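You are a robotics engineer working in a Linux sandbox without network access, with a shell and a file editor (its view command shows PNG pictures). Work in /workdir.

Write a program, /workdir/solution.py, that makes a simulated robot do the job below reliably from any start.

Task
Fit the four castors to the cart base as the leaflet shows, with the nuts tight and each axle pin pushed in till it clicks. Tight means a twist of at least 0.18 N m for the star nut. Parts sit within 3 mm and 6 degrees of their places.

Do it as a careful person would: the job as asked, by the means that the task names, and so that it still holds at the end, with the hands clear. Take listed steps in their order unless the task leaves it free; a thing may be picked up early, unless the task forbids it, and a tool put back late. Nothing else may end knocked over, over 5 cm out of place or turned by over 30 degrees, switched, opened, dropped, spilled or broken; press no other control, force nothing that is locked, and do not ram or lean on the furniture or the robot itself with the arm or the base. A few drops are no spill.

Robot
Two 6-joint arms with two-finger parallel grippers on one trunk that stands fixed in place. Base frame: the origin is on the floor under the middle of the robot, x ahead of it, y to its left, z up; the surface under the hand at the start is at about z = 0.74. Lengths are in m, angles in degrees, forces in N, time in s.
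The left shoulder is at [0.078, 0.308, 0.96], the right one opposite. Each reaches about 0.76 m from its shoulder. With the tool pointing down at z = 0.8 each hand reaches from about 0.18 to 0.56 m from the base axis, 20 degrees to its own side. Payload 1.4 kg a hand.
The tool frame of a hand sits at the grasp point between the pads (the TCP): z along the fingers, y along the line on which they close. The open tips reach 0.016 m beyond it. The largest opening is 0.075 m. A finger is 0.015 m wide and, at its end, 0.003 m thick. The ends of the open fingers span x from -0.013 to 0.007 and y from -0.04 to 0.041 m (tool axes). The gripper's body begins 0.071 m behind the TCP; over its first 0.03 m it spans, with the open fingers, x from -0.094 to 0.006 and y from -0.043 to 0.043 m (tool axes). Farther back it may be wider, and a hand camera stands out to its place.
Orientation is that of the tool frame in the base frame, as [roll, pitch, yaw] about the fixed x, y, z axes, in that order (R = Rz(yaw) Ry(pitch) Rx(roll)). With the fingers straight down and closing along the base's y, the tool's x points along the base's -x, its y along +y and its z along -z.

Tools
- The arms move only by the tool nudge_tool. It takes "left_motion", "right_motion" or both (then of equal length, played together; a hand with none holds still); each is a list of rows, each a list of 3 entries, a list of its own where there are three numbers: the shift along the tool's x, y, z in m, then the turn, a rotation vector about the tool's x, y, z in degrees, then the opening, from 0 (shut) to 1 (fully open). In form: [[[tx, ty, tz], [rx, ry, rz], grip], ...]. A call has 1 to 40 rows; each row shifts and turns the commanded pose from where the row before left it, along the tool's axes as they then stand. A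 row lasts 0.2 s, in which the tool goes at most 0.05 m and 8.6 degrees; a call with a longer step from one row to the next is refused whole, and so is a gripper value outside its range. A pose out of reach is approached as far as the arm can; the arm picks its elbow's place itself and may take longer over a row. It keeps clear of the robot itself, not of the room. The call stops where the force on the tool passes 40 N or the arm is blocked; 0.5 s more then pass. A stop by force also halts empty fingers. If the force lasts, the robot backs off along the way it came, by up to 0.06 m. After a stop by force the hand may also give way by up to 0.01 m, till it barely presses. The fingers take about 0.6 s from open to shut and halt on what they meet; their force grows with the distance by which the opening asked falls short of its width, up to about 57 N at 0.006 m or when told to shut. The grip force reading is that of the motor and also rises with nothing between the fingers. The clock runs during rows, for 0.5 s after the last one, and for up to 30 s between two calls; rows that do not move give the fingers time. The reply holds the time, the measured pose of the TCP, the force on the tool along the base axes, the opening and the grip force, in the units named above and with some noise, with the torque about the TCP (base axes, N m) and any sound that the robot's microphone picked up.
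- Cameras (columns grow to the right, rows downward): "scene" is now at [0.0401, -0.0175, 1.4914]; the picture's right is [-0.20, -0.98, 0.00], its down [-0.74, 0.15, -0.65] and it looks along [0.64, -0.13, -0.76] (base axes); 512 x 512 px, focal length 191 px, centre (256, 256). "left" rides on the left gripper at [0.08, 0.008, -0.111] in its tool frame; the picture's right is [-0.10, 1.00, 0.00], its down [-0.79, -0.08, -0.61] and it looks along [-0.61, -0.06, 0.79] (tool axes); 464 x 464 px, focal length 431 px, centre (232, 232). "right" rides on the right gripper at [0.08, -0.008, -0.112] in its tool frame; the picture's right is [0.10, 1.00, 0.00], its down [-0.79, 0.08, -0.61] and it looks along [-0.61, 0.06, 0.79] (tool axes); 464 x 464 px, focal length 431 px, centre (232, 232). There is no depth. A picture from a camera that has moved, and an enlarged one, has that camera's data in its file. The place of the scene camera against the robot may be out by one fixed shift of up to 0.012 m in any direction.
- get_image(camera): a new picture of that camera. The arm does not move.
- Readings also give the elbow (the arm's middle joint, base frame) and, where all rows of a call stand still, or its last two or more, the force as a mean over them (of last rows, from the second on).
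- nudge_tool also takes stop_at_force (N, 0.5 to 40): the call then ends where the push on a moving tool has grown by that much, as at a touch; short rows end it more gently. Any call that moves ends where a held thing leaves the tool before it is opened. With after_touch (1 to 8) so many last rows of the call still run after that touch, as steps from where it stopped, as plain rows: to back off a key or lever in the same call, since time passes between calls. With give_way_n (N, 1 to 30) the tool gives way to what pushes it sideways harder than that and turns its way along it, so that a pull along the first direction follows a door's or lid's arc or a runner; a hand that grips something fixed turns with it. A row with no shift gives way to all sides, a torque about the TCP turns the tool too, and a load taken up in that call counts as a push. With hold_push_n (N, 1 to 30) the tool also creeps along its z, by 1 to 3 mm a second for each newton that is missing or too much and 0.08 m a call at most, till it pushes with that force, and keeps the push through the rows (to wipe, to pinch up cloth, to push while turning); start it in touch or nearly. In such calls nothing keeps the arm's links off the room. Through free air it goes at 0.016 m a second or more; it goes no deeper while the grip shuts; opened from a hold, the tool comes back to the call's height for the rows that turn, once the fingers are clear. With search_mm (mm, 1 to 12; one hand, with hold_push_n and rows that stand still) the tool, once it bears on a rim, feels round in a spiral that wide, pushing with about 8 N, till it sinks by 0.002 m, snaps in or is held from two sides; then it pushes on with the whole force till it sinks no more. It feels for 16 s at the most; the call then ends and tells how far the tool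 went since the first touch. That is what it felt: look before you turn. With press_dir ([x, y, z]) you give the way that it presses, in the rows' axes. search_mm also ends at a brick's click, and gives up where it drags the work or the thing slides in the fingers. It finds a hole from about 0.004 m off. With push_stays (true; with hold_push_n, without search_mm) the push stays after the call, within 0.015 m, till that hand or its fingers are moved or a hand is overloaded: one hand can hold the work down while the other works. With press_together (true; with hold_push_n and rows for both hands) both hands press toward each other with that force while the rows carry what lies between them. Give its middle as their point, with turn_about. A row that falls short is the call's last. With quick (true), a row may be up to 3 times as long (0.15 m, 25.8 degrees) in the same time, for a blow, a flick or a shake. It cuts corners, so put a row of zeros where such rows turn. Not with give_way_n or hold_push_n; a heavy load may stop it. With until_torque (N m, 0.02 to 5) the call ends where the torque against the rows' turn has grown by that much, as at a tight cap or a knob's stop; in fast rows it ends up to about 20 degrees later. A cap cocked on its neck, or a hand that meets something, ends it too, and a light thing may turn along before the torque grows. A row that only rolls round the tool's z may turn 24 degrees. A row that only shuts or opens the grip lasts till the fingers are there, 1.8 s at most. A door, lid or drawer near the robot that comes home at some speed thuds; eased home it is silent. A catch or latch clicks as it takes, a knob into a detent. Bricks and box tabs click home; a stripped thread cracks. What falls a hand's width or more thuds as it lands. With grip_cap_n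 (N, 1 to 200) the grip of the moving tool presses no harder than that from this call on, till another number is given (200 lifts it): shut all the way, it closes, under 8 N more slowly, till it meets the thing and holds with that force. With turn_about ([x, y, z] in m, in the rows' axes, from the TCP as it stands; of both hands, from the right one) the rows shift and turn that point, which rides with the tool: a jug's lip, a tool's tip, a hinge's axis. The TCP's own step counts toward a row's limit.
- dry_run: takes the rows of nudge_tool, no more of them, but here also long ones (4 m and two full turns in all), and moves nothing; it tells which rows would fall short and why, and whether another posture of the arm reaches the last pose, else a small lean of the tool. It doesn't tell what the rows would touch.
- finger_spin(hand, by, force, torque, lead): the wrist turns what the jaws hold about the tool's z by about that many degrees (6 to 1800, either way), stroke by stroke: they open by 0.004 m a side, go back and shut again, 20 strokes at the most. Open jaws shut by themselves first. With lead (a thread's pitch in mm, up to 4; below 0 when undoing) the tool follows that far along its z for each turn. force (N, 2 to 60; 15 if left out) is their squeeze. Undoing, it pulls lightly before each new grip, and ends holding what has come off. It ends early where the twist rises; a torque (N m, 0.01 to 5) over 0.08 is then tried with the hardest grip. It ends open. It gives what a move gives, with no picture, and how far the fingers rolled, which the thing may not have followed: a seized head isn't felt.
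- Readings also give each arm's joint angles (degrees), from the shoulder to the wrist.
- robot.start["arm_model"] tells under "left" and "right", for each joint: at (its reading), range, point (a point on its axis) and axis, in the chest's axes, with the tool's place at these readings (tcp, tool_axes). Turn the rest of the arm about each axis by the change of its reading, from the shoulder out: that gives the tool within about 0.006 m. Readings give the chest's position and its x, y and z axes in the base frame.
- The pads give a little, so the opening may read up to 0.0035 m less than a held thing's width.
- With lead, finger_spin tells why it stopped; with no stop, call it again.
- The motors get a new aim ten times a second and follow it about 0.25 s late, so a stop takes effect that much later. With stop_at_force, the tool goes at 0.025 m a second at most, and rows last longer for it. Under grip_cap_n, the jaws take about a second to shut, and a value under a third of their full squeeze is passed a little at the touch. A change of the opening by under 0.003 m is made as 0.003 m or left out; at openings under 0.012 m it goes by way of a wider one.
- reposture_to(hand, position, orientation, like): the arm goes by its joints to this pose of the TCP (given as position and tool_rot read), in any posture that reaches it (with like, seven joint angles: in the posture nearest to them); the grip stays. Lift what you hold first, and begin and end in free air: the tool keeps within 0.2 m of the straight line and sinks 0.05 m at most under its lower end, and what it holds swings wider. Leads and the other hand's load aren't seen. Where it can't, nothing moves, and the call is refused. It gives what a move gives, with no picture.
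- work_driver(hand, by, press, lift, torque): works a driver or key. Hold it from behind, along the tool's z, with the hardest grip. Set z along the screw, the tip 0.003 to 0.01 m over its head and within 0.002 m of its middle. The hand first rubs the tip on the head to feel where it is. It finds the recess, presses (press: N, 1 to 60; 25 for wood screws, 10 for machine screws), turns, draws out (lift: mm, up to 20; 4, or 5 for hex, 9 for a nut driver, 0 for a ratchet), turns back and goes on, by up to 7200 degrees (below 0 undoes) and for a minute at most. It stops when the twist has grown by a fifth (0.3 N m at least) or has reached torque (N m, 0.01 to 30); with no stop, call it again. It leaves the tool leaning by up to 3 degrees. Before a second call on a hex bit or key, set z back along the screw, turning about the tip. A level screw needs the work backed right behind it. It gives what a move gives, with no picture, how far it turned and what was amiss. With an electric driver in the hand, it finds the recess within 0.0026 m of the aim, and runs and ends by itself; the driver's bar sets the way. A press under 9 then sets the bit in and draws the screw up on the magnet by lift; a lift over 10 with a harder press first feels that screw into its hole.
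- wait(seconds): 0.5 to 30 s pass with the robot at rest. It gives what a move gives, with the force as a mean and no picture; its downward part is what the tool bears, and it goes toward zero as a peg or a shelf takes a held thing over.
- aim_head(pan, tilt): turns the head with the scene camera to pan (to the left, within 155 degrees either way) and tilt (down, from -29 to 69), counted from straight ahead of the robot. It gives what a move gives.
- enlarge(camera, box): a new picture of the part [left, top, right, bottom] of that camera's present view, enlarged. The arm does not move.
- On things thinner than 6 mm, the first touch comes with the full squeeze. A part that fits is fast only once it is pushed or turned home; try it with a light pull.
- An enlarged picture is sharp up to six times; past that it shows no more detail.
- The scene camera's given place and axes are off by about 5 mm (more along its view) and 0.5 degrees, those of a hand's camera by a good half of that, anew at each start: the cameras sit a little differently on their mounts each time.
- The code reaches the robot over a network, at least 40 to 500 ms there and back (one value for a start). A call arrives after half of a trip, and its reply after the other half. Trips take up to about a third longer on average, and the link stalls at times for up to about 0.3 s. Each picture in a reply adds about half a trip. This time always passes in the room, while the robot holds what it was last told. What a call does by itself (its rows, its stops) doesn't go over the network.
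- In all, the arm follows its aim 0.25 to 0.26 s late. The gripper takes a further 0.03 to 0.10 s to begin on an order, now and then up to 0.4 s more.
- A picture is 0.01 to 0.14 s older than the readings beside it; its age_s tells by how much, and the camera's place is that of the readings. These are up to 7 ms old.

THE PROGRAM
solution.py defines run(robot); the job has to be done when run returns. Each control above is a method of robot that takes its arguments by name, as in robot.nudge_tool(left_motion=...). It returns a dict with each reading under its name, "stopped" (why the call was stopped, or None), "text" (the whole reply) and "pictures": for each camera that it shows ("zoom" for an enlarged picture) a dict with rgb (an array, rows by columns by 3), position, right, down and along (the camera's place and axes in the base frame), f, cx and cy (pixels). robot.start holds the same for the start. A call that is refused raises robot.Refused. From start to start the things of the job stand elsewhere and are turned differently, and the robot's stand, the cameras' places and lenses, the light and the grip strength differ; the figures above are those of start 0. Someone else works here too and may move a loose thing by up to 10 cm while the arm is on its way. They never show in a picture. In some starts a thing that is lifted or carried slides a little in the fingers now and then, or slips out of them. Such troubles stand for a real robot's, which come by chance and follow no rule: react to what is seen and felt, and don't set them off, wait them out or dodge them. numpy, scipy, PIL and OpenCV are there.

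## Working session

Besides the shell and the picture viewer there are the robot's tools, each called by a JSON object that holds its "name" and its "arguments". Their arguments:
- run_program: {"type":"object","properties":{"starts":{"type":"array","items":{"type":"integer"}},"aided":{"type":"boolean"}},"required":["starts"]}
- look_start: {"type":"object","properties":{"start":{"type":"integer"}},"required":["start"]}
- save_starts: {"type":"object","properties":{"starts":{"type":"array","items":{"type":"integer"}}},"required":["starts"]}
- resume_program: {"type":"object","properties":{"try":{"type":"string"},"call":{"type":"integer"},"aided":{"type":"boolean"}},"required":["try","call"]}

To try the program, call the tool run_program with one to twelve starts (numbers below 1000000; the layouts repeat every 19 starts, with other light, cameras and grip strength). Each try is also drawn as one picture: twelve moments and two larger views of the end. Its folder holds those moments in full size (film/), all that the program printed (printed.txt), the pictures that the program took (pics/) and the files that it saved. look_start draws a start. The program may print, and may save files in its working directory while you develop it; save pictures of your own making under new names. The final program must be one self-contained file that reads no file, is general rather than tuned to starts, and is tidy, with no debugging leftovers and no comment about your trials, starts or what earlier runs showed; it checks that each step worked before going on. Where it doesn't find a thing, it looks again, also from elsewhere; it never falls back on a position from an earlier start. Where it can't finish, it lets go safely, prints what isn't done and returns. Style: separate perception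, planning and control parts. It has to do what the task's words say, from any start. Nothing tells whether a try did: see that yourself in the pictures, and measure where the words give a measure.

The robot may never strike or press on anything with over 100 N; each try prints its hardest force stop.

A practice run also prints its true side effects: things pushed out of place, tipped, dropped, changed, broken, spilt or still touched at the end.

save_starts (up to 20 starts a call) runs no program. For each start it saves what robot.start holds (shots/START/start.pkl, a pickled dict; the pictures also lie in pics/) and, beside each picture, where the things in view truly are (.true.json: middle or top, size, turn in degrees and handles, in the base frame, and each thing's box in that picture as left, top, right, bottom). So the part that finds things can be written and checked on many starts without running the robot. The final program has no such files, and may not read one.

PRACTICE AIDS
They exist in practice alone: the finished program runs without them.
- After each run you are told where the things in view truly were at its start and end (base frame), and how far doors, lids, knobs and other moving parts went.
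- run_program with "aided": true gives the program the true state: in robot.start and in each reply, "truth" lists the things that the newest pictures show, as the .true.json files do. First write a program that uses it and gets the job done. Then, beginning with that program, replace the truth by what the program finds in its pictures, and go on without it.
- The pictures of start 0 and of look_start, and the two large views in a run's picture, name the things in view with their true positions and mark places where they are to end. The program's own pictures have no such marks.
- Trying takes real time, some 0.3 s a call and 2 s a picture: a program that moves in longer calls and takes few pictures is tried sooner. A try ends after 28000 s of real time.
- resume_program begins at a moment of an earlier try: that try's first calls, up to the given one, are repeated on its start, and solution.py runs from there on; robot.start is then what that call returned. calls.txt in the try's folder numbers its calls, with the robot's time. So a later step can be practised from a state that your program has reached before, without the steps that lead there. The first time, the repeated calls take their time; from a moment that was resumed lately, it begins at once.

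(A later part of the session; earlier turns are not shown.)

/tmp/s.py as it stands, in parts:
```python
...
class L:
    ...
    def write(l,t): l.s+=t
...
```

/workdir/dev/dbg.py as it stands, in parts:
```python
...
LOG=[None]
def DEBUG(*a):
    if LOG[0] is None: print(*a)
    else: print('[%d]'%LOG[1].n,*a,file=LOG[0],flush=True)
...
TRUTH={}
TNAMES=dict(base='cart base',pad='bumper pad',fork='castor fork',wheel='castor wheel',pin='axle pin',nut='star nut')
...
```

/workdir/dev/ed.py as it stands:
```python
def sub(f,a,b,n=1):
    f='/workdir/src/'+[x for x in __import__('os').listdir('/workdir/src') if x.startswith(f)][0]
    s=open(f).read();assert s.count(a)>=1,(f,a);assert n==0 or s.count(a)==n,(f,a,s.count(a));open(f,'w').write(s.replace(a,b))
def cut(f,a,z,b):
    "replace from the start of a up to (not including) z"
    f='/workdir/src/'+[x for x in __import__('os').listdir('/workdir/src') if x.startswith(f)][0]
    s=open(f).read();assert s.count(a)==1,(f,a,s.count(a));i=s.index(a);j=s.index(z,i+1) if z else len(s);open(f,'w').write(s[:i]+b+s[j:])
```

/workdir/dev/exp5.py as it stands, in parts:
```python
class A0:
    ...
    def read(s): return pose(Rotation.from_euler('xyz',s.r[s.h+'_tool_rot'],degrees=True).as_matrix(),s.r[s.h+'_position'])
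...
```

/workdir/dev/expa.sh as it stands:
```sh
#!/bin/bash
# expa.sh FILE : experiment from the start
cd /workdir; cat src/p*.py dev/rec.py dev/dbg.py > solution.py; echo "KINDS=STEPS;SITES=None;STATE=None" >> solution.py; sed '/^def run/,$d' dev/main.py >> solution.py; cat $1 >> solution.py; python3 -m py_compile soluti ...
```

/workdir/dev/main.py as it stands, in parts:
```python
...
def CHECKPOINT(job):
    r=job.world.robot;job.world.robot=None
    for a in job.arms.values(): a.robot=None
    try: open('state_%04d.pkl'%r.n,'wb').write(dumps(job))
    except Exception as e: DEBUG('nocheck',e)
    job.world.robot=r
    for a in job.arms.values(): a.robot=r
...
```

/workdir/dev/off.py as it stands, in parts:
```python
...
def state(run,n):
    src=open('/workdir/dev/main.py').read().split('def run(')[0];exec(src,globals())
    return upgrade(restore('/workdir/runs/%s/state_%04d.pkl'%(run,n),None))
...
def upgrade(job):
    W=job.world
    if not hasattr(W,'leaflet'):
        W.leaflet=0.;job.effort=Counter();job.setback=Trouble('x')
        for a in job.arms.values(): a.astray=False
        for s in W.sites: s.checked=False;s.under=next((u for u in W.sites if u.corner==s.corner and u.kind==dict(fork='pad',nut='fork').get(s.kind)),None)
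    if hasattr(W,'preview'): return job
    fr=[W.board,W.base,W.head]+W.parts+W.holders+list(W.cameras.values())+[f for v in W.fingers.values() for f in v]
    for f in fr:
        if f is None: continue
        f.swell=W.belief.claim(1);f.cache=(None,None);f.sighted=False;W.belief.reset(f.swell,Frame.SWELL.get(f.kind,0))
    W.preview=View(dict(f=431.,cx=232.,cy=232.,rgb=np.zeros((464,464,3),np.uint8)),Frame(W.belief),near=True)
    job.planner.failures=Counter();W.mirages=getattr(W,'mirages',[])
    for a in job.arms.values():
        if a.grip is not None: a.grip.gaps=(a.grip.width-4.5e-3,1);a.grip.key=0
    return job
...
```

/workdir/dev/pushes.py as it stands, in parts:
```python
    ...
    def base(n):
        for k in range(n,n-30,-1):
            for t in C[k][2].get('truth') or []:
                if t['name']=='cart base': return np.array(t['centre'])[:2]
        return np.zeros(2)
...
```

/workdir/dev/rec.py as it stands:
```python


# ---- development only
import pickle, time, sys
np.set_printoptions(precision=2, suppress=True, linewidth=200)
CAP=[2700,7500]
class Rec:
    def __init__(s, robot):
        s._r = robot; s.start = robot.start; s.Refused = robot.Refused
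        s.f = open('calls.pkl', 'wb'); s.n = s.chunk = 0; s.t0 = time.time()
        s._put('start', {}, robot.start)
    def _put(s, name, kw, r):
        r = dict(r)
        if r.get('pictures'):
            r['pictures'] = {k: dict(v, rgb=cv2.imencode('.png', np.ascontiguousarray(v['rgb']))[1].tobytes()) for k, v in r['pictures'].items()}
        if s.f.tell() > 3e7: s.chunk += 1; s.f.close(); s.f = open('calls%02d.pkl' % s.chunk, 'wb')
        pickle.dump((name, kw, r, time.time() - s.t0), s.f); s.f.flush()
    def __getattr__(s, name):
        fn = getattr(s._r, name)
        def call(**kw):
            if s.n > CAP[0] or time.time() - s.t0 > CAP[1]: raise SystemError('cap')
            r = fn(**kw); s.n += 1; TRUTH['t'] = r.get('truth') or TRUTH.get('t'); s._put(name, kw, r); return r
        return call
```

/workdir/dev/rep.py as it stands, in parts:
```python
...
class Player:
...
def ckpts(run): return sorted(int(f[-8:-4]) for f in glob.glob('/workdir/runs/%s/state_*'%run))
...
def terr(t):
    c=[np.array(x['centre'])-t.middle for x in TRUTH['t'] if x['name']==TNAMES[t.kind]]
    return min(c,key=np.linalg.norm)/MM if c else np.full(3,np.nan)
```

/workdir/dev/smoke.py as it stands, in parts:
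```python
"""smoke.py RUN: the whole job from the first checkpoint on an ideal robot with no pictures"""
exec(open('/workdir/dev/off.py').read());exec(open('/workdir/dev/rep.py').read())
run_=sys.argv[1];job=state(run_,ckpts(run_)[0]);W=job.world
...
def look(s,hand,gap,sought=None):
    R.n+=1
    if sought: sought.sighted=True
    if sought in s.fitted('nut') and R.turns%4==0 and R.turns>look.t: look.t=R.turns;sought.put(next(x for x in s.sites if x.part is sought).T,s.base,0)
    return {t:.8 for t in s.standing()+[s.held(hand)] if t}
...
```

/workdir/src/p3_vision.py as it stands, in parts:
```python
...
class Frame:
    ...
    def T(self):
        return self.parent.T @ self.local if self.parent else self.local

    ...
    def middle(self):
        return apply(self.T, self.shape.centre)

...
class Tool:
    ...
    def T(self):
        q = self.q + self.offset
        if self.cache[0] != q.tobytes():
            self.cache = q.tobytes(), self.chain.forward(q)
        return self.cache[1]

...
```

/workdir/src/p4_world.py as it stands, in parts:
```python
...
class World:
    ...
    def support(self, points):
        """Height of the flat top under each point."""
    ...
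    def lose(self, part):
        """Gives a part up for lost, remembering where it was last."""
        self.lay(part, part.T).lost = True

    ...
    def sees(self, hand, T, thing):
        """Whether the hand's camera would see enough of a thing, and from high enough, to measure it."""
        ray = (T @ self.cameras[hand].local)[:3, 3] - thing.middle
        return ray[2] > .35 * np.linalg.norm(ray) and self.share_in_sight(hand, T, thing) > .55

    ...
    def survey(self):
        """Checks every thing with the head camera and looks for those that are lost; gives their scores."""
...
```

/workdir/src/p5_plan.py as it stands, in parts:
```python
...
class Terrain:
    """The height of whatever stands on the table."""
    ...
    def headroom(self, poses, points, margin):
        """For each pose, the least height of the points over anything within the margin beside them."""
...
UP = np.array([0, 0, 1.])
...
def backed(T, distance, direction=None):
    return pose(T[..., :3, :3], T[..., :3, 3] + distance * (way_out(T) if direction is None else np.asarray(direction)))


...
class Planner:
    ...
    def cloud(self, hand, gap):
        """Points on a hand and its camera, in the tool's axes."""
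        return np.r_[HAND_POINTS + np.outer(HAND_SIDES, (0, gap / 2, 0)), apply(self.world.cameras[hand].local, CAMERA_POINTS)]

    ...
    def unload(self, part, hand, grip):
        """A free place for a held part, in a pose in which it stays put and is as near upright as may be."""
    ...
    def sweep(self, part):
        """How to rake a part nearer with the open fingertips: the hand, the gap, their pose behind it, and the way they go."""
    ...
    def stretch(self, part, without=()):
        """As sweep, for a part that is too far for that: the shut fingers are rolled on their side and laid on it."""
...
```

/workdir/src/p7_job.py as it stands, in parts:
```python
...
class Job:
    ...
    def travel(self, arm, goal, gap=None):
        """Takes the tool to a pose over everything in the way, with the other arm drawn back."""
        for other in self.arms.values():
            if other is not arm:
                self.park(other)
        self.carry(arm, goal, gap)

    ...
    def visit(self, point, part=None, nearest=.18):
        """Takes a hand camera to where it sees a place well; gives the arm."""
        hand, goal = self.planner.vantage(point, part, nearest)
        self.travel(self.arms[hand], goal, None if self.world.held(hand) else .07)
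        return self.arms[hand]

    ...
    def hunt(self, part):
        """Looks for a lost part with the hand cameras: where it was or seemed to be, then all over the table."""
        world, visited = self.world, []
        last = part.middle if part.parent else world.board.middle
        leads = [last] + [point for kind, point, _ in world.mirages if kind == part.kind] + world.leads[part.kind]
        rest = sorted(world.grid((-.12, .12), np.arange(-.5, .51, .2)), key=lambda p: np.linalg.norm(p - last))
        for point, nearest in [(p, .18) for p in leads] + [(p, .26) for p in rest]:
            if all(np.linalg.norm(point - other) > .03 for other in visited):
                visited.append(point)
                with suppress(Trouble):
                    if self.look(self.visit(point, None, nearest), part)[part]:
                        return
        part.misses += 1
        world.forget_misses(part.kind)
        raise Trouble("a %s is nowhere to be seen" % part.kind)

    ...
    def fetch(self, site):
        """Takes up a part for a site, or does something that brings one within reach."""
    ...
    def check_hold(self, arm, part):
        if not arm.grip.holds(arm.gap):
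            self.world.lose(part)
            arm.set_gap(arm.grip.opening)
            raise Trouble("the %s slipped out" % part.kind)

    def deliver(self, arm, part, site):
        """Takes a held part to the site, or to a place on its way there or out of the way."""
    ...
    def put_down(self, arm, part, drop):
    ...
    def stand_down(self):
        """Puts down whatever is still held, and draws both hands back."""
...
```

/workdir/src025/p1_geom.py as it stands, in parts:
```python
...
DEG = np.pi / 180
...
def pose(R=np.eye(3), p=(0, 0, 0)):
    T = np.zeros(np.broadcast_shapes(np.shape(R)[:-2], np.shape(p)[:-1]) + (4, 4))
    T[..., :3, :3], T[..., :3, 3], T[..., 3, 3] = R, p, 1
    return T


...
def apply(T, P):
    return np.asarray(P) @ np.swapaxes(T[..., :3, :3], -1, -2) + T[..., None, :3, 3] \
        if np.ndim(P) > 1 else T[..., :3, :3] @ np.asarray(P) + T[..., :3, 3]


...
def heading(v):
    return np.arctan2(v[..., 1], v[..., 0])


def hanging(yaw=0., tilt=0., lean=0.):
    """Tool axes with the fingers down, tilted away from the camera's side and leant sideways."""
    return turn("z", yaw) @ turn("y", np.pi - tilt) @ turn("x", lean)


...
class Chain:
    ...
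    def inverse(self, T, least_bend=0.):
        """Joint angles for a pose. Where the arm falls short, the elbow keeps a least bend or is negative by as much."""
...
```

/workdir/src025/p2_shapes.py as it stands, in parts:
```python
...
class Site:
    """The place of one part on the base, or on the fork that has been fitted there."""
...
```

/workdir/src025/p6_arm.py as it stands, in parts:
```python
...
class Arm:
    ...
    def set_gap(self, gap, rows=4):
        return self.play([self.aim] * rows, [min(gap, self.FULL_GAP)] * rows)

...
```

```bash
cd /workdir; python3 - <<'P'
exec(open('/workdir/dev/ed.py').read())
sub('p7','+ world.leads[part.kind]','+ world.leads.get(part.kind, [])')
s=open('/workdir/dev/off.py').read()
s=s.replace("""    W=job.world
    if not hasattr(W,'leaflet'):""","""    W=job.world
    if not hasattr(W,'leads'):
        W.leads={};W.mirages=[]
        for p in W.parts: p.misses=0
    if not hasattr(W,'leaflet'):""")
open('/workdir/dev/off.py','w').write(s)
P
cat > dev/exp11.py <<'P'
import random
BUDGET=1500
def truth_of(kind): return [(np.round(x['centre'],3).tolist(),x.get('tilt')) for x in TRUTH.get('t') or [] if x['name']==TNAMES[kind]]
def get(job,part,site,t0):
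    W=job.world;job.chosen=part;n0=W.robot.n;CHECKPOINT(job);DEBUG('===== get',part.kind,part.middle,part.lost)
    for k in range(14):
        held=[(a,W.held(h)) for h,a in job.arms.items() if W.held(h)]
        if held and held[0][1] is part:
            try: job.check_hold(*held[0]);DEBUG('GOT',part.kind,k,W.robot.n-n0);return held[0][0],k
            except Trouble: continue
        if time.time()-t0>BUDGET+500: break
        try:
            if held: job.deliver(*held[0],site)
            else: job.chosen=part;job.fetch(site)
        except Trouble as t: DEBUG('TROUBLE',t,truth_of(part.kind))
    DEBUG('NOTGOT',part.kind,part.middle,truth_of(part.kind));return None,k
def run(robot):
    robot=Rec(robot);LOG[:]=[open('log.txt','w'),robot];t0=time.time();out=[]
    ob=Job.obtain;Job.obtain=lambda s,parts,site:ob(s,[p for p in parts if p is s.chosen] or parts,site)
    try:
        job=Job(robot);job.survey();W=job.world
        job.look(job.visit(W.base.middle),W.base);job.look(job.arms['right'] if job.arms['left'].parked else job.arms['left'],W.base)
        sites={k:min([s for s in W.sites if s.kind=='nut'],key=lambda s:s.T[0,3]+s.T[1,3]) for k in ('nut',)}
        sites['pin']=Site('pin',(-1,-1),W.base,(-40,-60,70),0)
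        nuts=sorted([p for p in W.parts if p.kind=='nut' and not p.lost],key=lambda p:-p.middle[0])
        pins=sorted([p for p in W.parts if p.kind=='pin'],key=lambda p:p.middle[0])
        odd=sorted(nuts[1:],key=lambda p:p.T[2,2]-.5*(W.support(p.middle)<W.board.T[2,3]-.004))
        for part,drops in ((nuts[0],1),(odd[0],1),(pins[0],2),(pins[1],2),(odd[1],3),(pins[2],3)):
            for d in range(drops+1):
                if time.time()-t0>BUDGET: break
                if d==drops and part.lost and False: break
                arm,k=get(job,part,sites[part.kind],t0);out.append('%s%s%d'%(part.kind[0],'+' if arm else '-',k))
                if not arm: break
                job.look(arm)
                try:
                    if d==drops: job.put_down(arm,part,job.planner.unload(part,arm.hand,arm.grip));break
                    p=apply(W.board.T,(random.uniform(-.12,.04),random.choice([random.uniform(-.44,-.1),random.uniform(-.2,0),-.435]),0))
                    goal=pose(hanging(heading(p-arm.chain.root),15*DEG),p+(0,0,.1));goal[2,3]-=Terrain(W).headroom(goal,job.planner.cloud(arm.hand,.03),.02)-.04
                    job.travel(arm,goal);arm.set_gap(arm.grip.opening);W.lose(part);DEBUG('DROPPED',part.middle)
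                except Trouble as t: DEBUG('TROUBLE',t)
        job.stand_down()
    except Exception:
        DEBUG(traceback.format_exc());print(traceback.format_exc()[-300:])
    print(' '.join(out),robot.n,'calls %.0f s'%(time.time()-t0))
P
cat > dev/t35.py <<'P'
exec(open('/workdir/dev/off.py').read());exec(open('/workdir/dev/rep.py').read());exec(open('/workdir/dev/main.py').read().split('def run(')[0])
for run,n in (('023_start116',1002),('021_start105',47),('021_start109',1799),('023_start114',2129)):
    job=state(run,n if n in ckpts(run) else ckpts(run)[0]);W=job.world;P=job.planner
    far=max([p for p in W.parts if p.kind=='nut'],key=lambda p:p.middle[0])
    if '105' in run: W.leaflet=.04
    t=time.time();r=P.stretch(far);print(run,r and (r[0],r[2][:3,3],r[3]),time.time()-t,bool(P.sweep(far)))
    if r: print(W.sees(r[0],backed(r[2],.045,UP),far),W.tools['right'].chain.inverse(backed(r[2],.045,UP))/DEG)
for s in (110,114,119,120):
    R=Player('024_start%d'%s,0);job=Job(R);t=time.time();job.survey();print(s,time.time()-t,[(p.kind,round(p.score,2),terr(p).round().tolist()) for p in job.world.parts if p.kind=='pin'])
P
python3 dev/t35.py 2>&1 | grep -vE "^adopt (pad|fork|wheel|base|board)|^survey"; python3 dev/smoke.py 021_start100
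```

```text
stretch -0.4 right [ 0. 56. 90.] 0.022 0.04 8.372696764753982
023_start116 ('right', array([ 0.78, -0.23,  0.76]), array([-0.04, -0.  , -0.  ])) 2.917773962020874 False
True [ 1.01 79.79 26.06 18.25 -4.13 87.21]
stretch 2.7 right [-6. 66. 90.] 0.02 0.02 3.6152110868758798
021_start105 ('right', array([ 0.79, -0.16,  0.77]), array([-0.02, -0.  , -0.  ])) 2.545140266418457 False
True [ 7.89 84.36 23.34  6.33  2.55 91.14]
stretch -0.6 right [ 0. 74. 90.] 0.016 0.07 9.290717455003008
021_start109 ('right', array([ 0.8 , -0.32,  0.78]), array([-0.07,  0.  , -0.  ])) 2.469414472579956 False
True [-5.81 83.64 30.08 -7.66 -4.78 88.63]
023_start114 () 2.694873094558716 False
adopt pin 4 0 [0.8  0.77 0.77 0.76 0.78 0.46 0.36 0.35 0.34 0.34]
adopt nut 4 0 [0.76 0.76 0.74 0.74 0.74 0.28 0.21 0.21 0.16 0.07]
110 20.45143485069275 [('pin', np.float64(0.8), [-243.0, -1.0, -0.0]), ('pin', np.float64(0.77), [-161.0, -0.0, -0.0]), ('pin', np.float64(0.77), [-78.0, -0.0, -0.0]), ('pin', np.float64(0.76), [5.0, 0.0, -0.0])]
adopt pin 4 0 [0.77 0.76 0.76 0.74 0.77 0.58 0.34 0.33 0.33 0.32]
adopt nut 4 0 [0.74 0.74 0.68 0.66 0.3  0.21 0.2  0.14 0.12 0.1 ]
114 22.276585340499878 [('pin', np.float64(0.77), [-251.0, 1.0, -0.0]), ('pin', np.float64(0.76), [-163.0, -2.0, -0.0]), ('pin', np.float64(0.76), [-81.0, -2.0, -0.0]), ('pin', np.float64(0.74), [2.0, -2.0, -0.0])]
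adopt pin 4 0 [0.75 0.74 0.73 0.72 0.72 0.53 0.36 0.34 0.33 0.3 ]
adopt nut 4 0 [0.74 0.72 0.72 0.69 0.33 0.29 0.23 0.17 0.13 0.09]
119 23.513550519943237 [('pin', np.float64(0.75), [-92.0, 14.0, -0.0]), ('pin', np.float64(0.74), [-175.0, 14.0, -0.0]), ('pin', np.float64(0.73), [-9.0, 14.0, -0.0]), ('pin', np.float64(0.72), [-257.0, 14.0, -0.0])]
adopt pin 4 0 [0.78 0.77 0.75 0.75 0.63 0.76 0.35 0.35 0.32 0.32]
adopt nut 4 0 [0.77 0.7  0.7  0.65 0.32 0.27 0.26 0.25 0.18 0.17]
120 21.947722911834717 [('pin', np.float64(0.78), [-157.0, -1.0, -0.0]), ('pin', np.float64(0.77), [-75.0, -0.0, -0.0]), ('pin', np.float64(0.76), [-246.0, 2.0, -0.0]), ('pin', np.float64(0.75), [7.0, 1.0, -0.0])]
021_start100 pad:++++ fork:++++ nut:++++ wheel:++++ pin:++++ 59 goes 1140 calls 3464 rows 20 s
```

```bash
cd /workdir; dev/expa.sh dev/exp11.py
```

```text
(no output)
```

{"name": "run_program", "arguments": {"starts": [116,105,109,111,119,114,118,104,108,112,10,14], "aided": true}}

```text
start 116: the program ran to its end; ended at 1420 s after 706 calls; force stops 0; side effects: cb pin0 on the floor; picture: runs/026_start116/film.png
truly, at the start (base frame, m): cart base middle [0.554, 0.081, 0.773], turned 85.0 degrees; bumper pad middle [0.392, 0.448, 0.753], turned -90.0 degrees; castor fork middle [0.392, 0.31, 0.771], turned -90.0 degrees; castor wheel middle [0.392, -0.151, 0.776], turned -90.0 degrees; bumper pad middle [0.474, 0.448, 0.753], turned -90.0 degrees; castor fork middle [0.474, 0.31, 0.771], turned -90.0 degrees; castor wheel middle [0.474, -0.151, 0.776], turned -90.0 degrees; bumper pad middle [0.556, 0.448, 0.753], turned -90.0 degrees; castor fork middle [0.556, 0.31, 0.771], turned -90.0 degrees; castor wheel middle [0.556, -0.151, 0.776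], turned -90.0 degrees; castor wheel middle [0.638, -0.151, 0.776], turned -90.0 degrees; star nut middle [0.434, -0.364, 0.757], turned 140.0 degrees; axle pin middle [0.397, -0.235, 0.763], turned -90.0 degrees; star nut middle [0.52, -0.401, 0.748], turned 77.0 degrees; axle pin middle [0.479, -0.235, 0.763], turned -90.0 degrees; star nut middle [0.365, -0.38, 0.749], turned 80.0 degrees
truly, at the end (base frame, m): cart base middle [0.554, 0.081, 0.773], turned 85.0 degrees; bumper pad middle [0.392, 0.448, 0.753], turned -90.0 degrees; castor fork middle [0.392, 0.31, 0.771], turned -90.0 degrees; castor wheel middle [0.392, -0.151, 0.776], turned -90.0 degrees; bumper pad middle [0.474, 0.448, 0.753], turned -90.0 degrees; castor fork middle [0.474, 0.31, 0.771], turned -90.0 degrees; castor wheel middle [0.474, -0.153, 0.776], turned -88.0 degrees; bumper pad middle [0.556, 0.448, 0.753], turned -90.0 degrees; castor fork middle [0.556, 0.31, 0.771], turned -90.0 degrees; castor wheel middle [0.556, -0.151, 0.776], turned -90.0 degrees; bumper pad middle [0.656, 0.413, 0.753], turned 172.0 degrees; castor fork middle [0.638, 0.31, 0.771], turned -90.0 degrees; castor wheel middle [0.638, -0.15, 0.776], turned -90.0 degrees; star nut middle [0.439, -0.365, 0.757], turned 158.0 degrees; star nut middle [0.52, -0.401, 0.748], turned 77.0 degrees; axle pin middle [0.479, -0.236, 0.763], turned -89.0 degrees
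n+13 n+0 n+1 n+9 p+1 p+2 p-13 706 calls 1915 s

start 105: the program ran to its end; ended at 1416 s after 833 calls; force stops 0; side effects: none; picture: runs/026_start105/film.png
truly, at the start (base frame, m): cart base middle [0.545, 0.07, 0.773], turned -90.0 degrees; bumper pad middle [0.392, 0.448, 0.753], turned -90.0 degrees; castor fork middle [0.392, 0.31, 0.771], turned -90.0 degrees; castor wheel middle [0.392, -0.151, 0.776], turned -90.0 degrees; bumper pad middle [0.474, 0.448, 0.753], turned -90.0 degrees; castor fork middle [0.474, 0.31, 0.771], turned -90.0 degrees; castor wheel middle [0.474, -0.151, 0.776], turned -90.0 degrees; bumper pad middle [0.556, 0.448, 0.753], turned -90.0 degrees; castor fork middle [0.556, 0.31, 0.771], turned -90.0 degrees; castor wheel middle [0.556, -0.151, 0.776], turned -90.0 degrees; castor fork middle [0.638, 0.31, 0.771], turned -90.0 degrees; castor wheel middle [0.638, -0.151, 0.776], turned -90.0 degrees; star nut middle [0.476, -0.381, 0.749], turned -150.0 degrees; axle pin middle [0.397, -0.235, 0.763], turned -90.0 degrees; star nut middle [0.521, -0.288, 0.757], turned -46.0 degrees; axle pin middle [0.479, -0.235, 0.763], turned -90.0 degrees
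truly, at the end (base frame, m): cart base middle [0.545, 0.07, 0.773], turned -90.0 degrees; bumper pad middle [0.392, 0.448, 0.753], turned -90.0 degrees; castor fork middle [0.392, 0.31, 0.771], turned -90.0 degrees; castor wheel middle [0.392, -0.151, 0.776], turned -90.0 degrees; bumper pad middle [0.474, 0.448, 0.753], turned -90.0 degrees; castor fork middle [0.474, 0.31, 0.771], turned -90.0 degrees; castor wheel middle [0.474, -0.151, 0.776], turned -90.0 degrees; bumper pad middle [0.556, 0.448, 0.753], turned -90.0 degrees; castor fork middle [0.556, 0.31, 0.771], turned -90.0 degrees; castor wheel middle [0.556, -0.152, 0.776], turned -92.0 degrees; bumper pad middle [0.684, 0.438, 0.753], turned -14.0 degrees; castor fork middle [0.638, 0.31, 0.771], turned -90.0 degrees; castor wheel middle [0.638, -0.151, 0.776], turned -90.0 degrees; star nut middle [0.445, -0.28, 0.757], turned 122.0 degrees; star nut middle [0.521, -0.288, 0.757], turned -46.0 degrees; star nut middle [0.44, -0.341, 0.757], turned 99.0 degrees
n+2 n+1 n+1 n+2 p+1 p+1 p+1 p+1 p+4 p+1 n+1 n+1 n+1 n+3 p+1 p-13 833 calls 2020 s

start 109: the program ran to its end; ended at 644 s after 300 calls; force stops 0; side effects: none; picture: runs/026_start109/film.png
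truly, at the start (base frame, m): cart base middle [0.545, -0.03, 0.773], turned -90.0 degrees; bumper pad middle [0.392, 0.348, 0.753], turned -90.0 degrees; castor fork middle [0.392, 0.21, 0.771], turned -90.0 degrees; castor wheel middle [0.392, -0.251, 0.776], turned -90.0 degrees; bumper pad middle [0.474, 0.348, 0.753], turned -90.0 degrees; castor fork middle [0.474, 0.21, 0.771], turned -90.0 degrees; castor wheel middle [0.474, -0.251, 0.776], turned -90.0 degrees; bumper pad middle [0.556, 0.348, 0.753], turned -90.0 degrees; castor fork middle [0.556, 0.21, 0.771], turned -90.0 degrees; castor wheel middle [0.556, -0.251, 0.776], turned -90.0 degrees; bumper pad middle [0.655, 0.318, 0.753], turned 21.0 degrees; castor fork middle [0.638, 0.21, 0.771], turned -90.0 degrees; castor wheel middle [0.638, -0.251, 0.776], turned -90.0 degrees; star nut middle [0.411, -0.504, 0.748], turned -16.0 degrees; star nut middle [0.537, -0.483, 0.751], turned -66.0 degrees; axle pin middle [0.479, -0.335, 0.763], turned -90.0 degrees
truly, at the end (base frame, m): cart base middle [0.545, -0.03, 0.773], turned -90.0 degrees; bumper pad middle [0.392, 0.348, 0.753], turned -90.0 degrees; castor fork middle [0.392, 0.21, 0.771], turned -90.0 degrees; castor wheel middle [0.39, -0.25, 0.776], turned -87.0 degrees; bumper pad middle [0.474, 0.348, 0.753], turned -90.0 degrees; castor fork middle [0.474, 0.21, 0.771], turned -90.0 degrees; castor wheel middle [0.501, -0.03, 0.802], turned 30.0 degrees; bumper pad middle [0.556, 0.348, 0.753], turned -90.0 degrees; castor fork middle [0.556, 0.21, 0.771], turned -90.0 degrees; castor wheel middle [0.556, -0.251, 0.776], turned -90.0 degrees; bumper pad middle [0.655, 0.318, 0.753], turned 21.0 degrees; castor fork middle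 [0.638, 0.21, 0.771], turned -90.0 degrees; castor wheel middle [0.638, -0.251, 0.776], turned -90.0 degrees; star nut middle [0.411, -0.504, 0.748], turned -16.0 degrees; star nut middle [0.447, -0.422, 0.757], turned 135.0 degrees; axle pin middle [0.479, -0.336, 0.763], turned -89.0 degrees
n+5 n+3 n+2 n+1 p+1 p-13 300 calls 1616 s

start 111: the program ran to its end; ended at 815 s after 420 calls; force stops 0; side effects: none; picture: runs/026_start111/film.png
truly, at the start (base frame, m): cart base middle [0.545, 0.02, 0.773], turned -90.0 degrees; bumper pad middle [0.392, 0.398, 0.753], turned -90.0 degrees; castor fork middle [0.392, 0.26, 0.771], turned -90.0 degrees; castor wheel middle [0.392, -0.201, 0.776], turned -90.0 degrees; bumper pad middle [0.474, 0.398, 0.753], turned -90.0 degrees; castor fork middle [0.474, 0.26, 0.771], turned -90.0 degrees; castor wheel middle [0.474, -0.201, 0.776], turned -90.0 degrees; bumper pad middle [0.556, 0.398, 0.753], turned -90.0 degrees; castor fork middle [0.556, 0.26, 0.771], turned -90.0 degrees; castor wheel middle [0.556, -0.201, 0.776], turned -90.0 degrees; bumper pad middle [0.662, 0.411, 0.753], turned -46.0 degrees; castor fork middle [0.638, 0.26, 0.771], turned -90.0 degrees; castor wheel middle [0.638, -0.201, 0.776], turned -90.0 degrees; star nut middle [0.41, -0.323, 0.757], turned 147.0 degrees; axle pin middle [0.397, -0.285, 0.763], turned -90.0 degrees; star nut middle [0.347, -0.454, 0.748], turned -106.0 degrees
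truly, at the end (base frame, m): cart base middle [0.545, 0.02, 0.773], turned -90.0 degrees; bumper pad middle [0.392, 0.398, 0.753], turned -90.0 degrees; castor fork middle [0.392, 0.26, 0.771], turned -90.0 degrees; castor wheel middle [0.392, -0.201, 0.776], turned -87.0 degrees; bumper pad middle [0.474, 0.398, 0.753], turned -90.0 degrees; castor fork middle [0.474, 0.26, 0.771], turned -90.0 degrees; castor wheel middle [0.474, -0.201, 0.776], turned -90.0 degrees; bumper pad middle [0.556, 0.398, 0.753], turned -90.0 degrees; castor fork middle [0.556, 0.26, 0.771], turned -90.0 degrees; castor wheel middle [0.556, -0.2, 0.776], turned -90.0 degrees; bumper pad middle [0.662, 0.411, 0.753], turned -46.0 degrees; castor fork middle [0.638, 0.26, 0.771], turned -90.0 degrees; castor wheel middle [0.638, -0.2, 0.776], turned -90.0 degrees; star nut middle [0.41, -0.323, 0.757], turned 147.0 degrees; axle pin middle [0.514, -0.33, 0.756], turned 89.0 degrees; star nut middle [0.445, -0.372, 0.757], turned 64.0 degrees
n+1 n+1 n+2 n+2 p+1 p+3 p+3 p+1 p+3 p+2 n+1 n+2 n+2 n+1 p+1 p+4 420 calls 1544 s

start 119: the program ran to its end; ended at 709 s after 307 calls; force stops 0; side effects: none; picture: runs/026_start119/film.png
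truly, at the start (base frame, m): cart base middle [0.545, -0.03, 0.773], turned -90.0 degrees; bumper pad middle [0.368, 0.331, 0.753], turned -9.0 degrees; castor fork middle [0.392, 0.21, 0.771], turned -90.0 degrees; castor wheel middle [0.392, -0.251, 0.776], turned -90.0 degrees; bumper pad middle [0.474, 0.348, 0.753], turned -90.0 degrees; castor fork middle [0.474, 0.21, 0.771], turned -90.0 degrees; castor wheel middle [0.474, -0.251, 0.776], turned -90.0 degrees; bumper pad middle [0.556, 0.348, 0.753], turned -90.0 degrees; castor fork middle [0.556, 0.21, 0.771], turned -90.0 degrees; castor wheel middle [0.556, -0.251, 0.776], turned -90.0 degrees; castor fork middle [0.638, 0.21, 0.771], turned -90.0 degrees; castor wheel middle [0.638, -0.251, 0.776], turned -90.0 degrees; star nut middle [0.429, -0.451, 0.757], turned -33.0 degrees; axle pin middle [0.397, -0.335, 0.763], turned -90.0 degrees; star nut middle [0.431, -0.51, 0.748], turned -137.0 degrees; star nut middle [0.519, -0.375, 0.757], turned 13.0 degrees
truly, at the end (base frame, m): cart base middle [0.545, -0.03, 0.773], turned -90.0 degrees; bumper pad middle [0.368, 0.331, 0.753], turned -9.0 degrees; castor fork middle [0.392, 0.21, 0.771], turned -90.0 degrees; castor wheel middle [0.392, -0.25, 0.776], turned -90.0 degrees; bumper pad middle [0.474, 0.348, 0.753], turned -90.0 degrees; castor fork middle [0.474, 0.21, 0.771], turned -90.0 degrees; castor wheel middle [0.548, 0.025, 0.802], turned 30.0 degrees; bumper pad middle [0.556, 0.348, 0.753], turned -90.0 degrees; castor fork middle [0.556, 0.21, 0.771], turned -90.0 degrees; castor wheel middle [0.556, -0.25, 0.776], turned -90.0 degrees; bumper pad middle [0.638, 0.348, 0.753], turned -90.0 degrees; castor fork middle [0.638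, 0.21, 0.771], turned -90.0 degrees; castor wheel middle [0.638, -0.25, 0.776], turned -90.0 degrees; star nut middle [0.429, -0.451, 0.757], turned -32.0 degrees; axle pin middle [0.446, -0.378, 0.756], turned 61.0 degrees; star nut middle [0.383, -0.38, 0.757], turned 43.0 degrees
n+2 n+1 n+1 n+1 p+1 p+3 p+1 p+1 p-13 307 calls 1703 s

start 114: the program ran to its end; ended at 1448 s after 646 calls; force stops 0; side effects: cb pin0 on the floor; picture: runs/026_start114/film.png
truly, at the start (base frame, m): cart base middle [0.545, -0.08, 0.773], turned -90.0 degrees; bumper pad middle [0.37, 0.287, 0.753], turned 104.0 degrees; castor fork middle [0.392, 0.16, 0.771], turned -90.0 degrees; castor wheel middle [0.392, -0.301, 0.776], turned -90.0 degrees; bumper pad middle [0.474, 0.298, 0.753], turned -90.0 degrees; castor fork middle [0.474, 0.16, 0.771], turned -90.0 degrees; castor wheel middle [0.474, -0.301, 0.776], turned -90.0 degrees; bumper pad middle [0.556, 0.298, 0.753], turned -90.0 degrees; castor fork middle [0.556, 0.16, 0.771], turned -90.0 degrees; castor wheel middle [0.556, -0.301, 0.776], turned -90.0 degrees; bumper pad middle [0.638, 0.298, 0.753], turned -90.0 degrees; castor fork middle [0.638, 0.16, 0.771], turned -90.0 degrees; castor wheel middle [0.638, -0.301, 0.776], turned -90.0 degrees; star nut middle [0.465, -0.471, 0.757], turned 172.0 degrees; axle pin middle [0.397, -0.385, 0.763], turned -90.0 degrees; star nut middle [0.539, -0.462, 0.757], turned 37.0 degrees
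truly, at the end (base frame, m): cart base middle [0.545, -0.08, 0.773], turned -90.0 degrees; bumper pad middle [0.37, 0.287, 0.753], turned 104.0 degrees; castor fork middle [0.392, 0.16, 0.771], turned -90.0 degrees; castor wheel middle [0.392, -0.301, 0.776], turned -90.0 degrees; bumper pad middle [0.474, 0.298, 0.753], turned -90.0 degrees; castor fork middle [0.474, 0.16, 0.771], turned -90.0 degrees; castor wheel middle [0.474, -0.301, 0.776], turned -90.0 degrees; bumper pad middle [0.556, 0.298, 0.753], turned -90.0 degrees; castor fork middle [0.556, 0.16, 0.771], turned -90.0 degrees; castor wheel middle [0.556, -0.301, 0.776], turned -90.0 degrees; bumper pad middle [0.638, 0.298, 0.753], turned -90.0 degrees; castor fork middle [0.638, 0.16, 0.771], turned -90.0 degrees; castor wheel middle [0.385, -0.466, 0.776], turned -119.0 degrees; star nut middle [0.465, -0.471, 0.757], turned 174.0 degrees; star nut middle [0.539, -0.462, 0.757], turned 37.0 degrees; axle pin middle [0.479, -0.385, 0.763], turned -89.0 degrees
n+4 n-13 n+1 n+2 p+1 p+2 p-13 646 calls 2006 s

start 118: the program ran to its end; ended at 1530 s after 730 calls; force stops 0; side effects: cb pin1 on the floor; picture: runs/026_start118/film.png
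truly, at the start (base frame, m): cart base middle [0.545, -0.03, 0.773], turned -90.0 degrees; bumper pad middle [0.369, 0.346, 0.753], turned -150.0 degrees; castor fork middle [0.392, 0.21, 0.771], turned -90.0 degrees; castor wheel middle [0.392, -0.251, 0.776], turned -90.0 degrees; bumper pad middle [0.474, 0.348, 0.753], turned -90.0 degrees; castor fork middle [0.474, 0.21, 0.771], turned -90.0 degrees; castor wheel middle [0.474, -0.251, 0.776], turned -90.0 degrees; bumper pad middle [0.556, 0.348, 0.753], turned -90.0 degrees; castor fork middle [0.556, 0.21, 0.771], turned -90.0 degrees; castor wheel middle [0.556, -0.251, 0.776], turned -90.0 degrees; castor fork middle [0.638, 0.21, 0.771], turned -90.0 degrees; castor wheel middle [0.638, -0.251, 0.776], turned -90.0 degrees; star nut middle [0.349, -0.508, 0.748], turned 155.0 degrees; axle pin middle [0.397, -0.335, 0.763], turned -90.0 degrees; star nut middle [0.365, -0.44, 0.757], turned 155.0 degrees; star nut middle [0.464, -0.48, 0.749], turned -29.0 degrees
truly, at the end (base frame, m): cart base middle [0.545, -0.03, 0.773], turned -90.0 degrees; bumper pad middle [0.369, 0.346, 0.753], turned -150.0 degrees; castor fork middle [0.392, 0.21, 0.771], turned -90.0 degrees; castor wheel middle [0.392, -0.251, 0.776], turned -90.0 degrees; bumper pad middle [0.474, 0.348, 0.753], turned -90.0 degrees; castor fork middle [0.474, 0.21, 0.771], turned -90.0 degrees; castor wheel middle [0.474, -0.251, 0.776], turned -90.0 degrees; bumper pad middle [0.556, 0.348, 0.753], turned -90.0 degrees; castor fork middle [0.556, 0.21, 0.771], turned -90.0 degrees; castor wheel middle [0.556, -0.251, 0.776], turned -90.0 degrees; bumper pad middle [0.666, 0.349, 0.753], turned -28.0 degrees; castor fork middle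 [0.638, 0.21, 0.771], turned -90.0 degrees; castor wheel middle [0.638, -0.251, 0.776], turned -90.0 degrees; star nut middle [0.349, -0.508, 0.748], turned 155.0 degrees; axle pin middle [0.514, -0.38, 0.756], turned -89.0 degrees; star nut middle [0.365, -0.44, 0.757], turned 155.0 degrees
n+2 n+4 n+1 n+1 p+1 p+2 p+1 p+1 p+1 p-13 730 calls 1895 s

start 104: the program ran to its end; ended at 1432 s after 905 calls; force stops 0; side effects: cb pin2 on the floor; picture: runs/026_start104/film.png
truly, at the start (base frame, m): cart base middle [0.545, -0.03, 0.773], turned -90.0 degrees; bumper pad middle [0.364, 0.333, 0.753], turned -159.0 degrees; castor fork middle [0.392, 0.21, 0.771], turned -90.0 degrees; castor wheel middle [0.392, -0.251, 0.776], turned -90.0 degrees; bumper pad middle [0.474, 0.348, 0.753], turned -90.0 degrees; castor fork middle [0.474, 0.21, 0.771], turned -90.0 degrees; castor wheel middle [0.474, -0.251, 0.776], turned -90.0 degrees; bumper pad middle [0.556, 0.348, 0.753], turned -90.0 degrees; castor fork middle [0.556, 0.21, 0.771], turned -90.0 degrees; castor wheel middle [0.556, -0.251, 0.776], turned -90.0 degrees; castor fork middle [0.638, 0.21, 0.771], turned -90.0 degrees; castor wheel middle [0.638, -0.251, 0.776], turned -90.0 degrees; star nut middle [0.416, -0.395, 0.757], turned -14.0 degrees; axle pin middle [0.397, -0.335, 0.763], turned -90.0 degrees; star nut middle [0.4, -0.479, 0.749], turned 156.0 degrees; star nut middle [0.35, -0.479, 0.749], turned -57.0 degrees
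truly, at the end (base frame, m): cart base middle [0.545, -0.03, 0.773], turned -90.0 degrees; bumper pad middle [0.364, 0.333, 0.753], turned -159.0 degrees; castor fork middle [0.392, 0.21, 0.771], turned -90.0 degrees; castor wheel middle [0.392, -0.251, 0.776], turned -90.0 degrees; bumper pad middle [0.474, 0.348, 0.753], turned -90.0 degrees; castor fork middle [0.474, 0.21, 0.771], turned -90.0 degrees; castor wheel middle [0.474, -0.25, 0.776], turned -90.0 degrees; bumper pad middle [0.556, 0.348, 0.753], turned -90.0 degrees; castor fork middle [0.556, 0.21, 0.771], turned -90.0 degrees; castor wheel middle [0.556, -0.25, 0.776], turned -90.0 degrees; bumper pad middle [0.679, 0.34, 0.753], turned -62.0 degrees; castor fork middle [0.638, 0.21, 0.771], turned -90.0 degrees; castor wheel middle [0.638, -0.25, 0.776], turned -90.0 degrees; star nut middle [0.416, -0.395, 0.757], turned -14.0 degrees; axle pin middle [0.516, -0.378, 0.756], turned -91.0 degrees; star nut middle [0.546, -0.083, 0.783], turned -120.0 degrees
n+4 n+1 n+1 n+4 p+1 p+1 p+1 p+1 p+3 p+2 n+1 n+1 n+1 n+1 p+1 p+1 p+2 p-13 905 calls 2009 s

start 108: the program ran to its end; ended at 711 s after 359 calls; force stops 0; side effects: none; picture: runs/026_start108/film.png
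truly, at the start (base frame, m): cart base middle [0.545, -0.03, 0.773], turned -90.0 degrees; bumper pad middle [0.396, 0.358, 0.753], turned -100.0 degrees; castor fork middle [0.392, 0.21, 0.771], turned -90.0 degrees; castor wheel middle [0.392, -0.251, 0.776], turned -90.0 degrees; bumper pad middle [0.474, 0.348, 0.753], turned -90.0 degrees; castor fork middle [0.474, 0.21, 0.771], turned -90.0 degrees; castor wheel middle [0.474, -0.251, 0.776], turned -90.0 degrees; bumper pad middle [0.556, 0.348, 0.753], turned -90.0 degrees; castor fork middle [0.556, 0.21, 0.771], turned -90.0 degrees; castor wheel middle [0.556, -0.251, 0.776], turned -90.0 degrees; bumper pad middle [0.673, 0.37, 0.753], turned -44.0 degrees; castor fork middle [0.638, 0.21, 0.771], turned -90.0 degrees; castor wheel middle [0.638, -0.251, 0.776], turned -90.0 degrees; star nut middle [0.404, -0.456, 0.757], turned 11.0 degrees; axle pin middle [0.397, -0.335, 0.763], turned -90.0 degrees; star nut middle [0.331, -0.458, 0.752], turned -43.0 degrees
truly, at the end (base frame, m): cart base middle [0.545, -0.03, 0.773], turned -90.0 degrees; bumper pad middle [0.396, 0.358, 0.753], turned -100.0 degrees; castor fork middle [0.392, 0.21, 0.771], turned -90.0 degrees; castor wheel middle [0.392, -0.251, 0.776], turned -90.0 degrees; bumper pad middle [0.474, 0.348, 0.753], turned -90.0 degrees; castor fork middle [0.474, 0.21, 0.771], turned -90.0 degrees; castor wheel middle [0.516, -0.434, 0.776], turned 89.0 degrees; bumper pad middle [0.556, 0.348, 0.753], turned -90.0 degrees; castor fork middle [0.556, 0.21, 0.771], turned -90.0 degrees; castor wheel middle [0.556, -0.251, 0.776], turned -92.0 degrees; bumper pad middle [0.673, 0.37, 0.753], turned -44.0 degrees; castor fork middle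 [0.638, 0.21, 0.771], turned -90.0 degrees; castor wheel middle [0.638, -0.251, 0.776], turned -90.0 degrees; star nut middle [0.404, -0.456, 0.757], turned 11.0 degrees; axle pin middle [0.446, -0.422, 0.756], turned -122.0 degrees; star nut middle [0.385, -0.419, 0.757], turned 170.0 degrees
n+2 n+6 n+1 n+2 p+1 p+1 p+1 p+1 p+13 359 calls 1530 s

start 112: the program ran to its end; ended at 778 s after 420 calls; force stops 0; side effects: none; picture: runs/026_start112/film.png
truly, at the start (base frame, m): cart base middle [0.545, -0.03, 0.773], turned -90.0 degrees; bumper pad middle [0.353, 0.356, 0.753], turned -70.0 degrees; castor fork middle [0.392, 0.21, 0.771], turned -90.0 degrees; castor wheel middle [0.392, -0.251, 0.776], turned -90.0 degrees; bumper pad middle [0.474, 0.348, 0.753], turned -90.0 degrees; castor fork middle [0.474, 0.21, 0.771], turned -90.0 degrees; castor wheel middle [0.474, -0.251, 0.776], turned -90.0 degrees; bumper pad middle [0.556, 0.348, 0.753], turned -90.0 degrees; castor fork middle [0.556, 0.21, 0.771], turned -90.0 degrees; castor wheel middle [0.556, -0.251, 0.776], turned -90.0 degrees; castor fork middle [0.638, 0.21, 0.771], turned -90.0 degrees; castor wheel middle [0.638, -0.251, 0.776], turned -90.0 degrees; star nut middle [0.357, -0.454, 0.757], turned -171.0 degrees; axle pin middle [0.397, -0.335, 0.763], turned -90.0 degrees; star nut middle [0.344, -0.296, 0.757], turned -117.0 degrees; star nut middle [0.516, -0.464, 0.757], turned 100.0 degrees
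truly, at the end (base frame, m): cart base middle [0.545, -0.03, 0.773], turned -90.0 degrees; bumper pad middle [0.353, 0.356, 0.753], turned -70.0 degrees; castor fork middle [0.392, 0.21, 0.771], turned -90.0 degrees; castor wheel middle [0.392, -0.251, 0.776], turned -90.0 degrees; bumper pad middle [0.474, 0.348, 0.753], turned -90.0 degrees; castor fork middle [0.474, 0.21, 0.771], turned -90.0 degrees; castor wheel middle [0.474, -0.253, 0.776], turned -90.0 degrees; bumper pad middle [0.556, 0.348, 0.753], turned -90.0 degrees; castor fork middle [0.556, 0.21, 0.771], turned -90.0 degrees; castor wheel middle [0.556, -0.25, 0.776], turned -90.0 degrees; bumper pad middle [0.638, 0.348, 0.753], turned -90.0 degrees; castor fork middle [0.638, 0.21, 0.771], turned -90.0 degrees; castor wheel middle [0.638, -0.25, 0.776], turned -90.0 degrees; star nut middle [0.444, -0.377, 0.757], turned 30.0 degrees; star nut middle [0.344, -0.296, 0.757], turned -116.0 degrees; axle pin middle [0.515, -0.378, 0.756], turned -89.0 degrees
n+2 n+1 n+1 n+1 p+1 p+5 p+1 p+1 p+4 p+3 n+1 n+1 n+1 n+1 p+1 p+2 420 calls 1512 s

start 10: the program ran to its end; ended at 782 s after 405 calls; force stops 0; side effects: none; picture: runs/026_start10/film.png
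truly, at the start (base frame, m): cart base middle [0.545, 0.07, 0.773], turned -90.0 degrees; bumper pad middle [0.392, 0.448, 0.753], turned -90.0 degrees; castor fork middle [0.392, 0.31, 0.771], turned -90.0 degrees; castor wheel middle [0.392, -0.151, 0.776], turned -90.0 degrees; bumper pad middle [0.474, 0.448, 0.753], turned -90.0 degrees; castor fork middle [0.474, 0.31, 0.771], turned -90.0 degrees; castor wheel middle [0.474, -0.151, 0.776], turned -90.0 degrees; bumper pad middle [0.556, 0.448, 0.753], turned -90.0 degrees; castor fork middle [0.556, 0.31, 0.771], turned -90.0 degrees; castor wheel middle [0.556, -0.151, 0.776], turned -90.0 degrees; bumper pad middle [0.684, 0.438, 0.753], turned -14.0 degrees; castor fork middle [0.638, 0.31, 0.771], turned -90.0 degrees; castor wheel middle [0.638, -0.151, 0.776], turned -90.0 degrees; star nut middle [0.476, -0.381, 0.749], turned -150.0 degrees; axle pin middle [0.397, -0.235, 0.763], turned -90.0 degrees; star nut middle [0.521, -0.288, 0.757], turned -46.0 degrees
truly, at the end (base frame, m): cart base middle [0.545, 0.07, 0.773], turned -90.0 degrees; bumper pad middle [0.392, 0.448, 0.753], turned -90.0 degrees; castor fork middle [0.392, 0.31, 0.771], turned -90.0 degrees; castor wheel middle [0.392, -0.15, 0.776], turned -90.0 degrees; bumper pad middle [0.474, 0.448, 0.753], turned -90.0 degrees; castor fork middle [0.474, 0.31, 0.771], turned -90.0 degrees; castor wheel middle [0.474, -0.151, 0.776], turned -90.0 degrees; bumper pad middle [0.556, 0.448, 0.753], turned -90.0 degrees; castor fork middle [0.556, 0.31, 0.771], turned -90.0 degrees; castor wheel middle [0.577, -0.152, 0.766], turned -87.0 degrees; bumper pad middle [0.684, 0.438, 0.753], turned -14.0 degrees; castor fork middle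 [0.638, 0.31, 0.771], turned -90.0 degrees; castor wheel middle [0.638, -0.151, 0.776], turned -90.0 degrees; star nut middle [0.543, -0.028, 0.783], turned 41.0 degrees; star nut middle [0.507, -0.281, 0.761], turned -179.0 degrees; axle pin middle [0.544, 0.166, 0.782], turned 91.0 degrees
n+1 n+1 n+1 n+1 p+1 p+1 p+1 p+1 p+1 p+1 n+1 n+5 n+2 n+3 p+1 405 calls 1511 s

start 14: the program ran to its end; ended at 794 s after 459 calls; force stops 0; side effects: none; picture: runs/026_start14/film.png
truly, at the start (base frame, m): cart base middle [0.545, -0.03, 0.773], turned -90.0 degrees; bumper pad middle [0.392, 0.348, 0.753], turned -90.0 degrees; castor fork middle [0.392, 0.21, 0.771], turned -90.0 degrees; castor wheel middle [0.392, -0.251, 0.776], turned -90.0 degrees; bumper pad middle [0.474, 0.348, 0.753], turned -90.0 degrees; castor fork middle [0.474, 0.21, 0.771], turned -90.0 degrees; castor wheel middle [0.474, -0.251, 0.776], turned -90.0 degrees; bumper pad middle [0.556, 0.348, 0.753], turned -90.0 degrees; castor fork middle [0.556, 0.21, 0.771], turned -90.0 degrees; castor wheel middle [0.556, -0.251, 0.776], turned -90.0 degrees; bumper pad middle [0.655, 0.318, 0.753], turned 21.0 degrees; castor fork middle [0.638, 0.21, 0.771], turned -90.0 degrees; castor wheel middle [0.638, -0.251, 0.776], turned -90.0 degrees; star nut middle [0.411, -0.504, 0.748], turned -16.0 degrees; axle pin middle [0.397, -0.335, 0.763], turned -90.0 degrees; star nut middle [0.537, -0.483, 0.751], turned -66.0 degrees
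truly, at the end (base frame, m): cart base middle [0.545, -0.03, 0.773], turned -90.0 degrees; bumper pad middle [0.392, 0.348, 0.753], turned -90.0 degrees; castor fork middle [0.392, 0.21, 0.771], turned -90.0 degrees; castor wheel middle [0.392, -0.25, 0.776], turned -90.0 degrees; bumper pad middle [0.474, 0.348, 0.753], turned -90.0 degrees; castor fork middle [0.474, 0.21, 0.771], turned -90.0 degrees; castor wheel middle [0.473, -0.252, 0.775], turned -88.0 degrees; bumper pad middle [0.556, 0.348, 0.753], turned -90.0 degrees; castor fork middle [0.556, 0.21, 0.771], turned -90.0 degrees; castor wheel middle [0.556, -0.25, 0.776], turned -90.0 degrees; bumper pad middle [0.655, 0.318, 0.753], turned 21.0 degrees; castor fork middle [0.638, 0.21, 0.771], turned -90.0 degrees; castor wheel middle [0.638, -0.251, 0.776], turned -90.0 degrees; star nut middle [0.411, -0.504, 0.748], turned -16.0 degrees; axle pin middle [0.484, -0.204, 0.756], turned -83.0 degrees; star nut middle [0.441, -0.377, 0.757], turned -120.0 degrees
n+2 n+3 n+5 n+6 p+1 p+2 p-13 459 calls 1681 s
```

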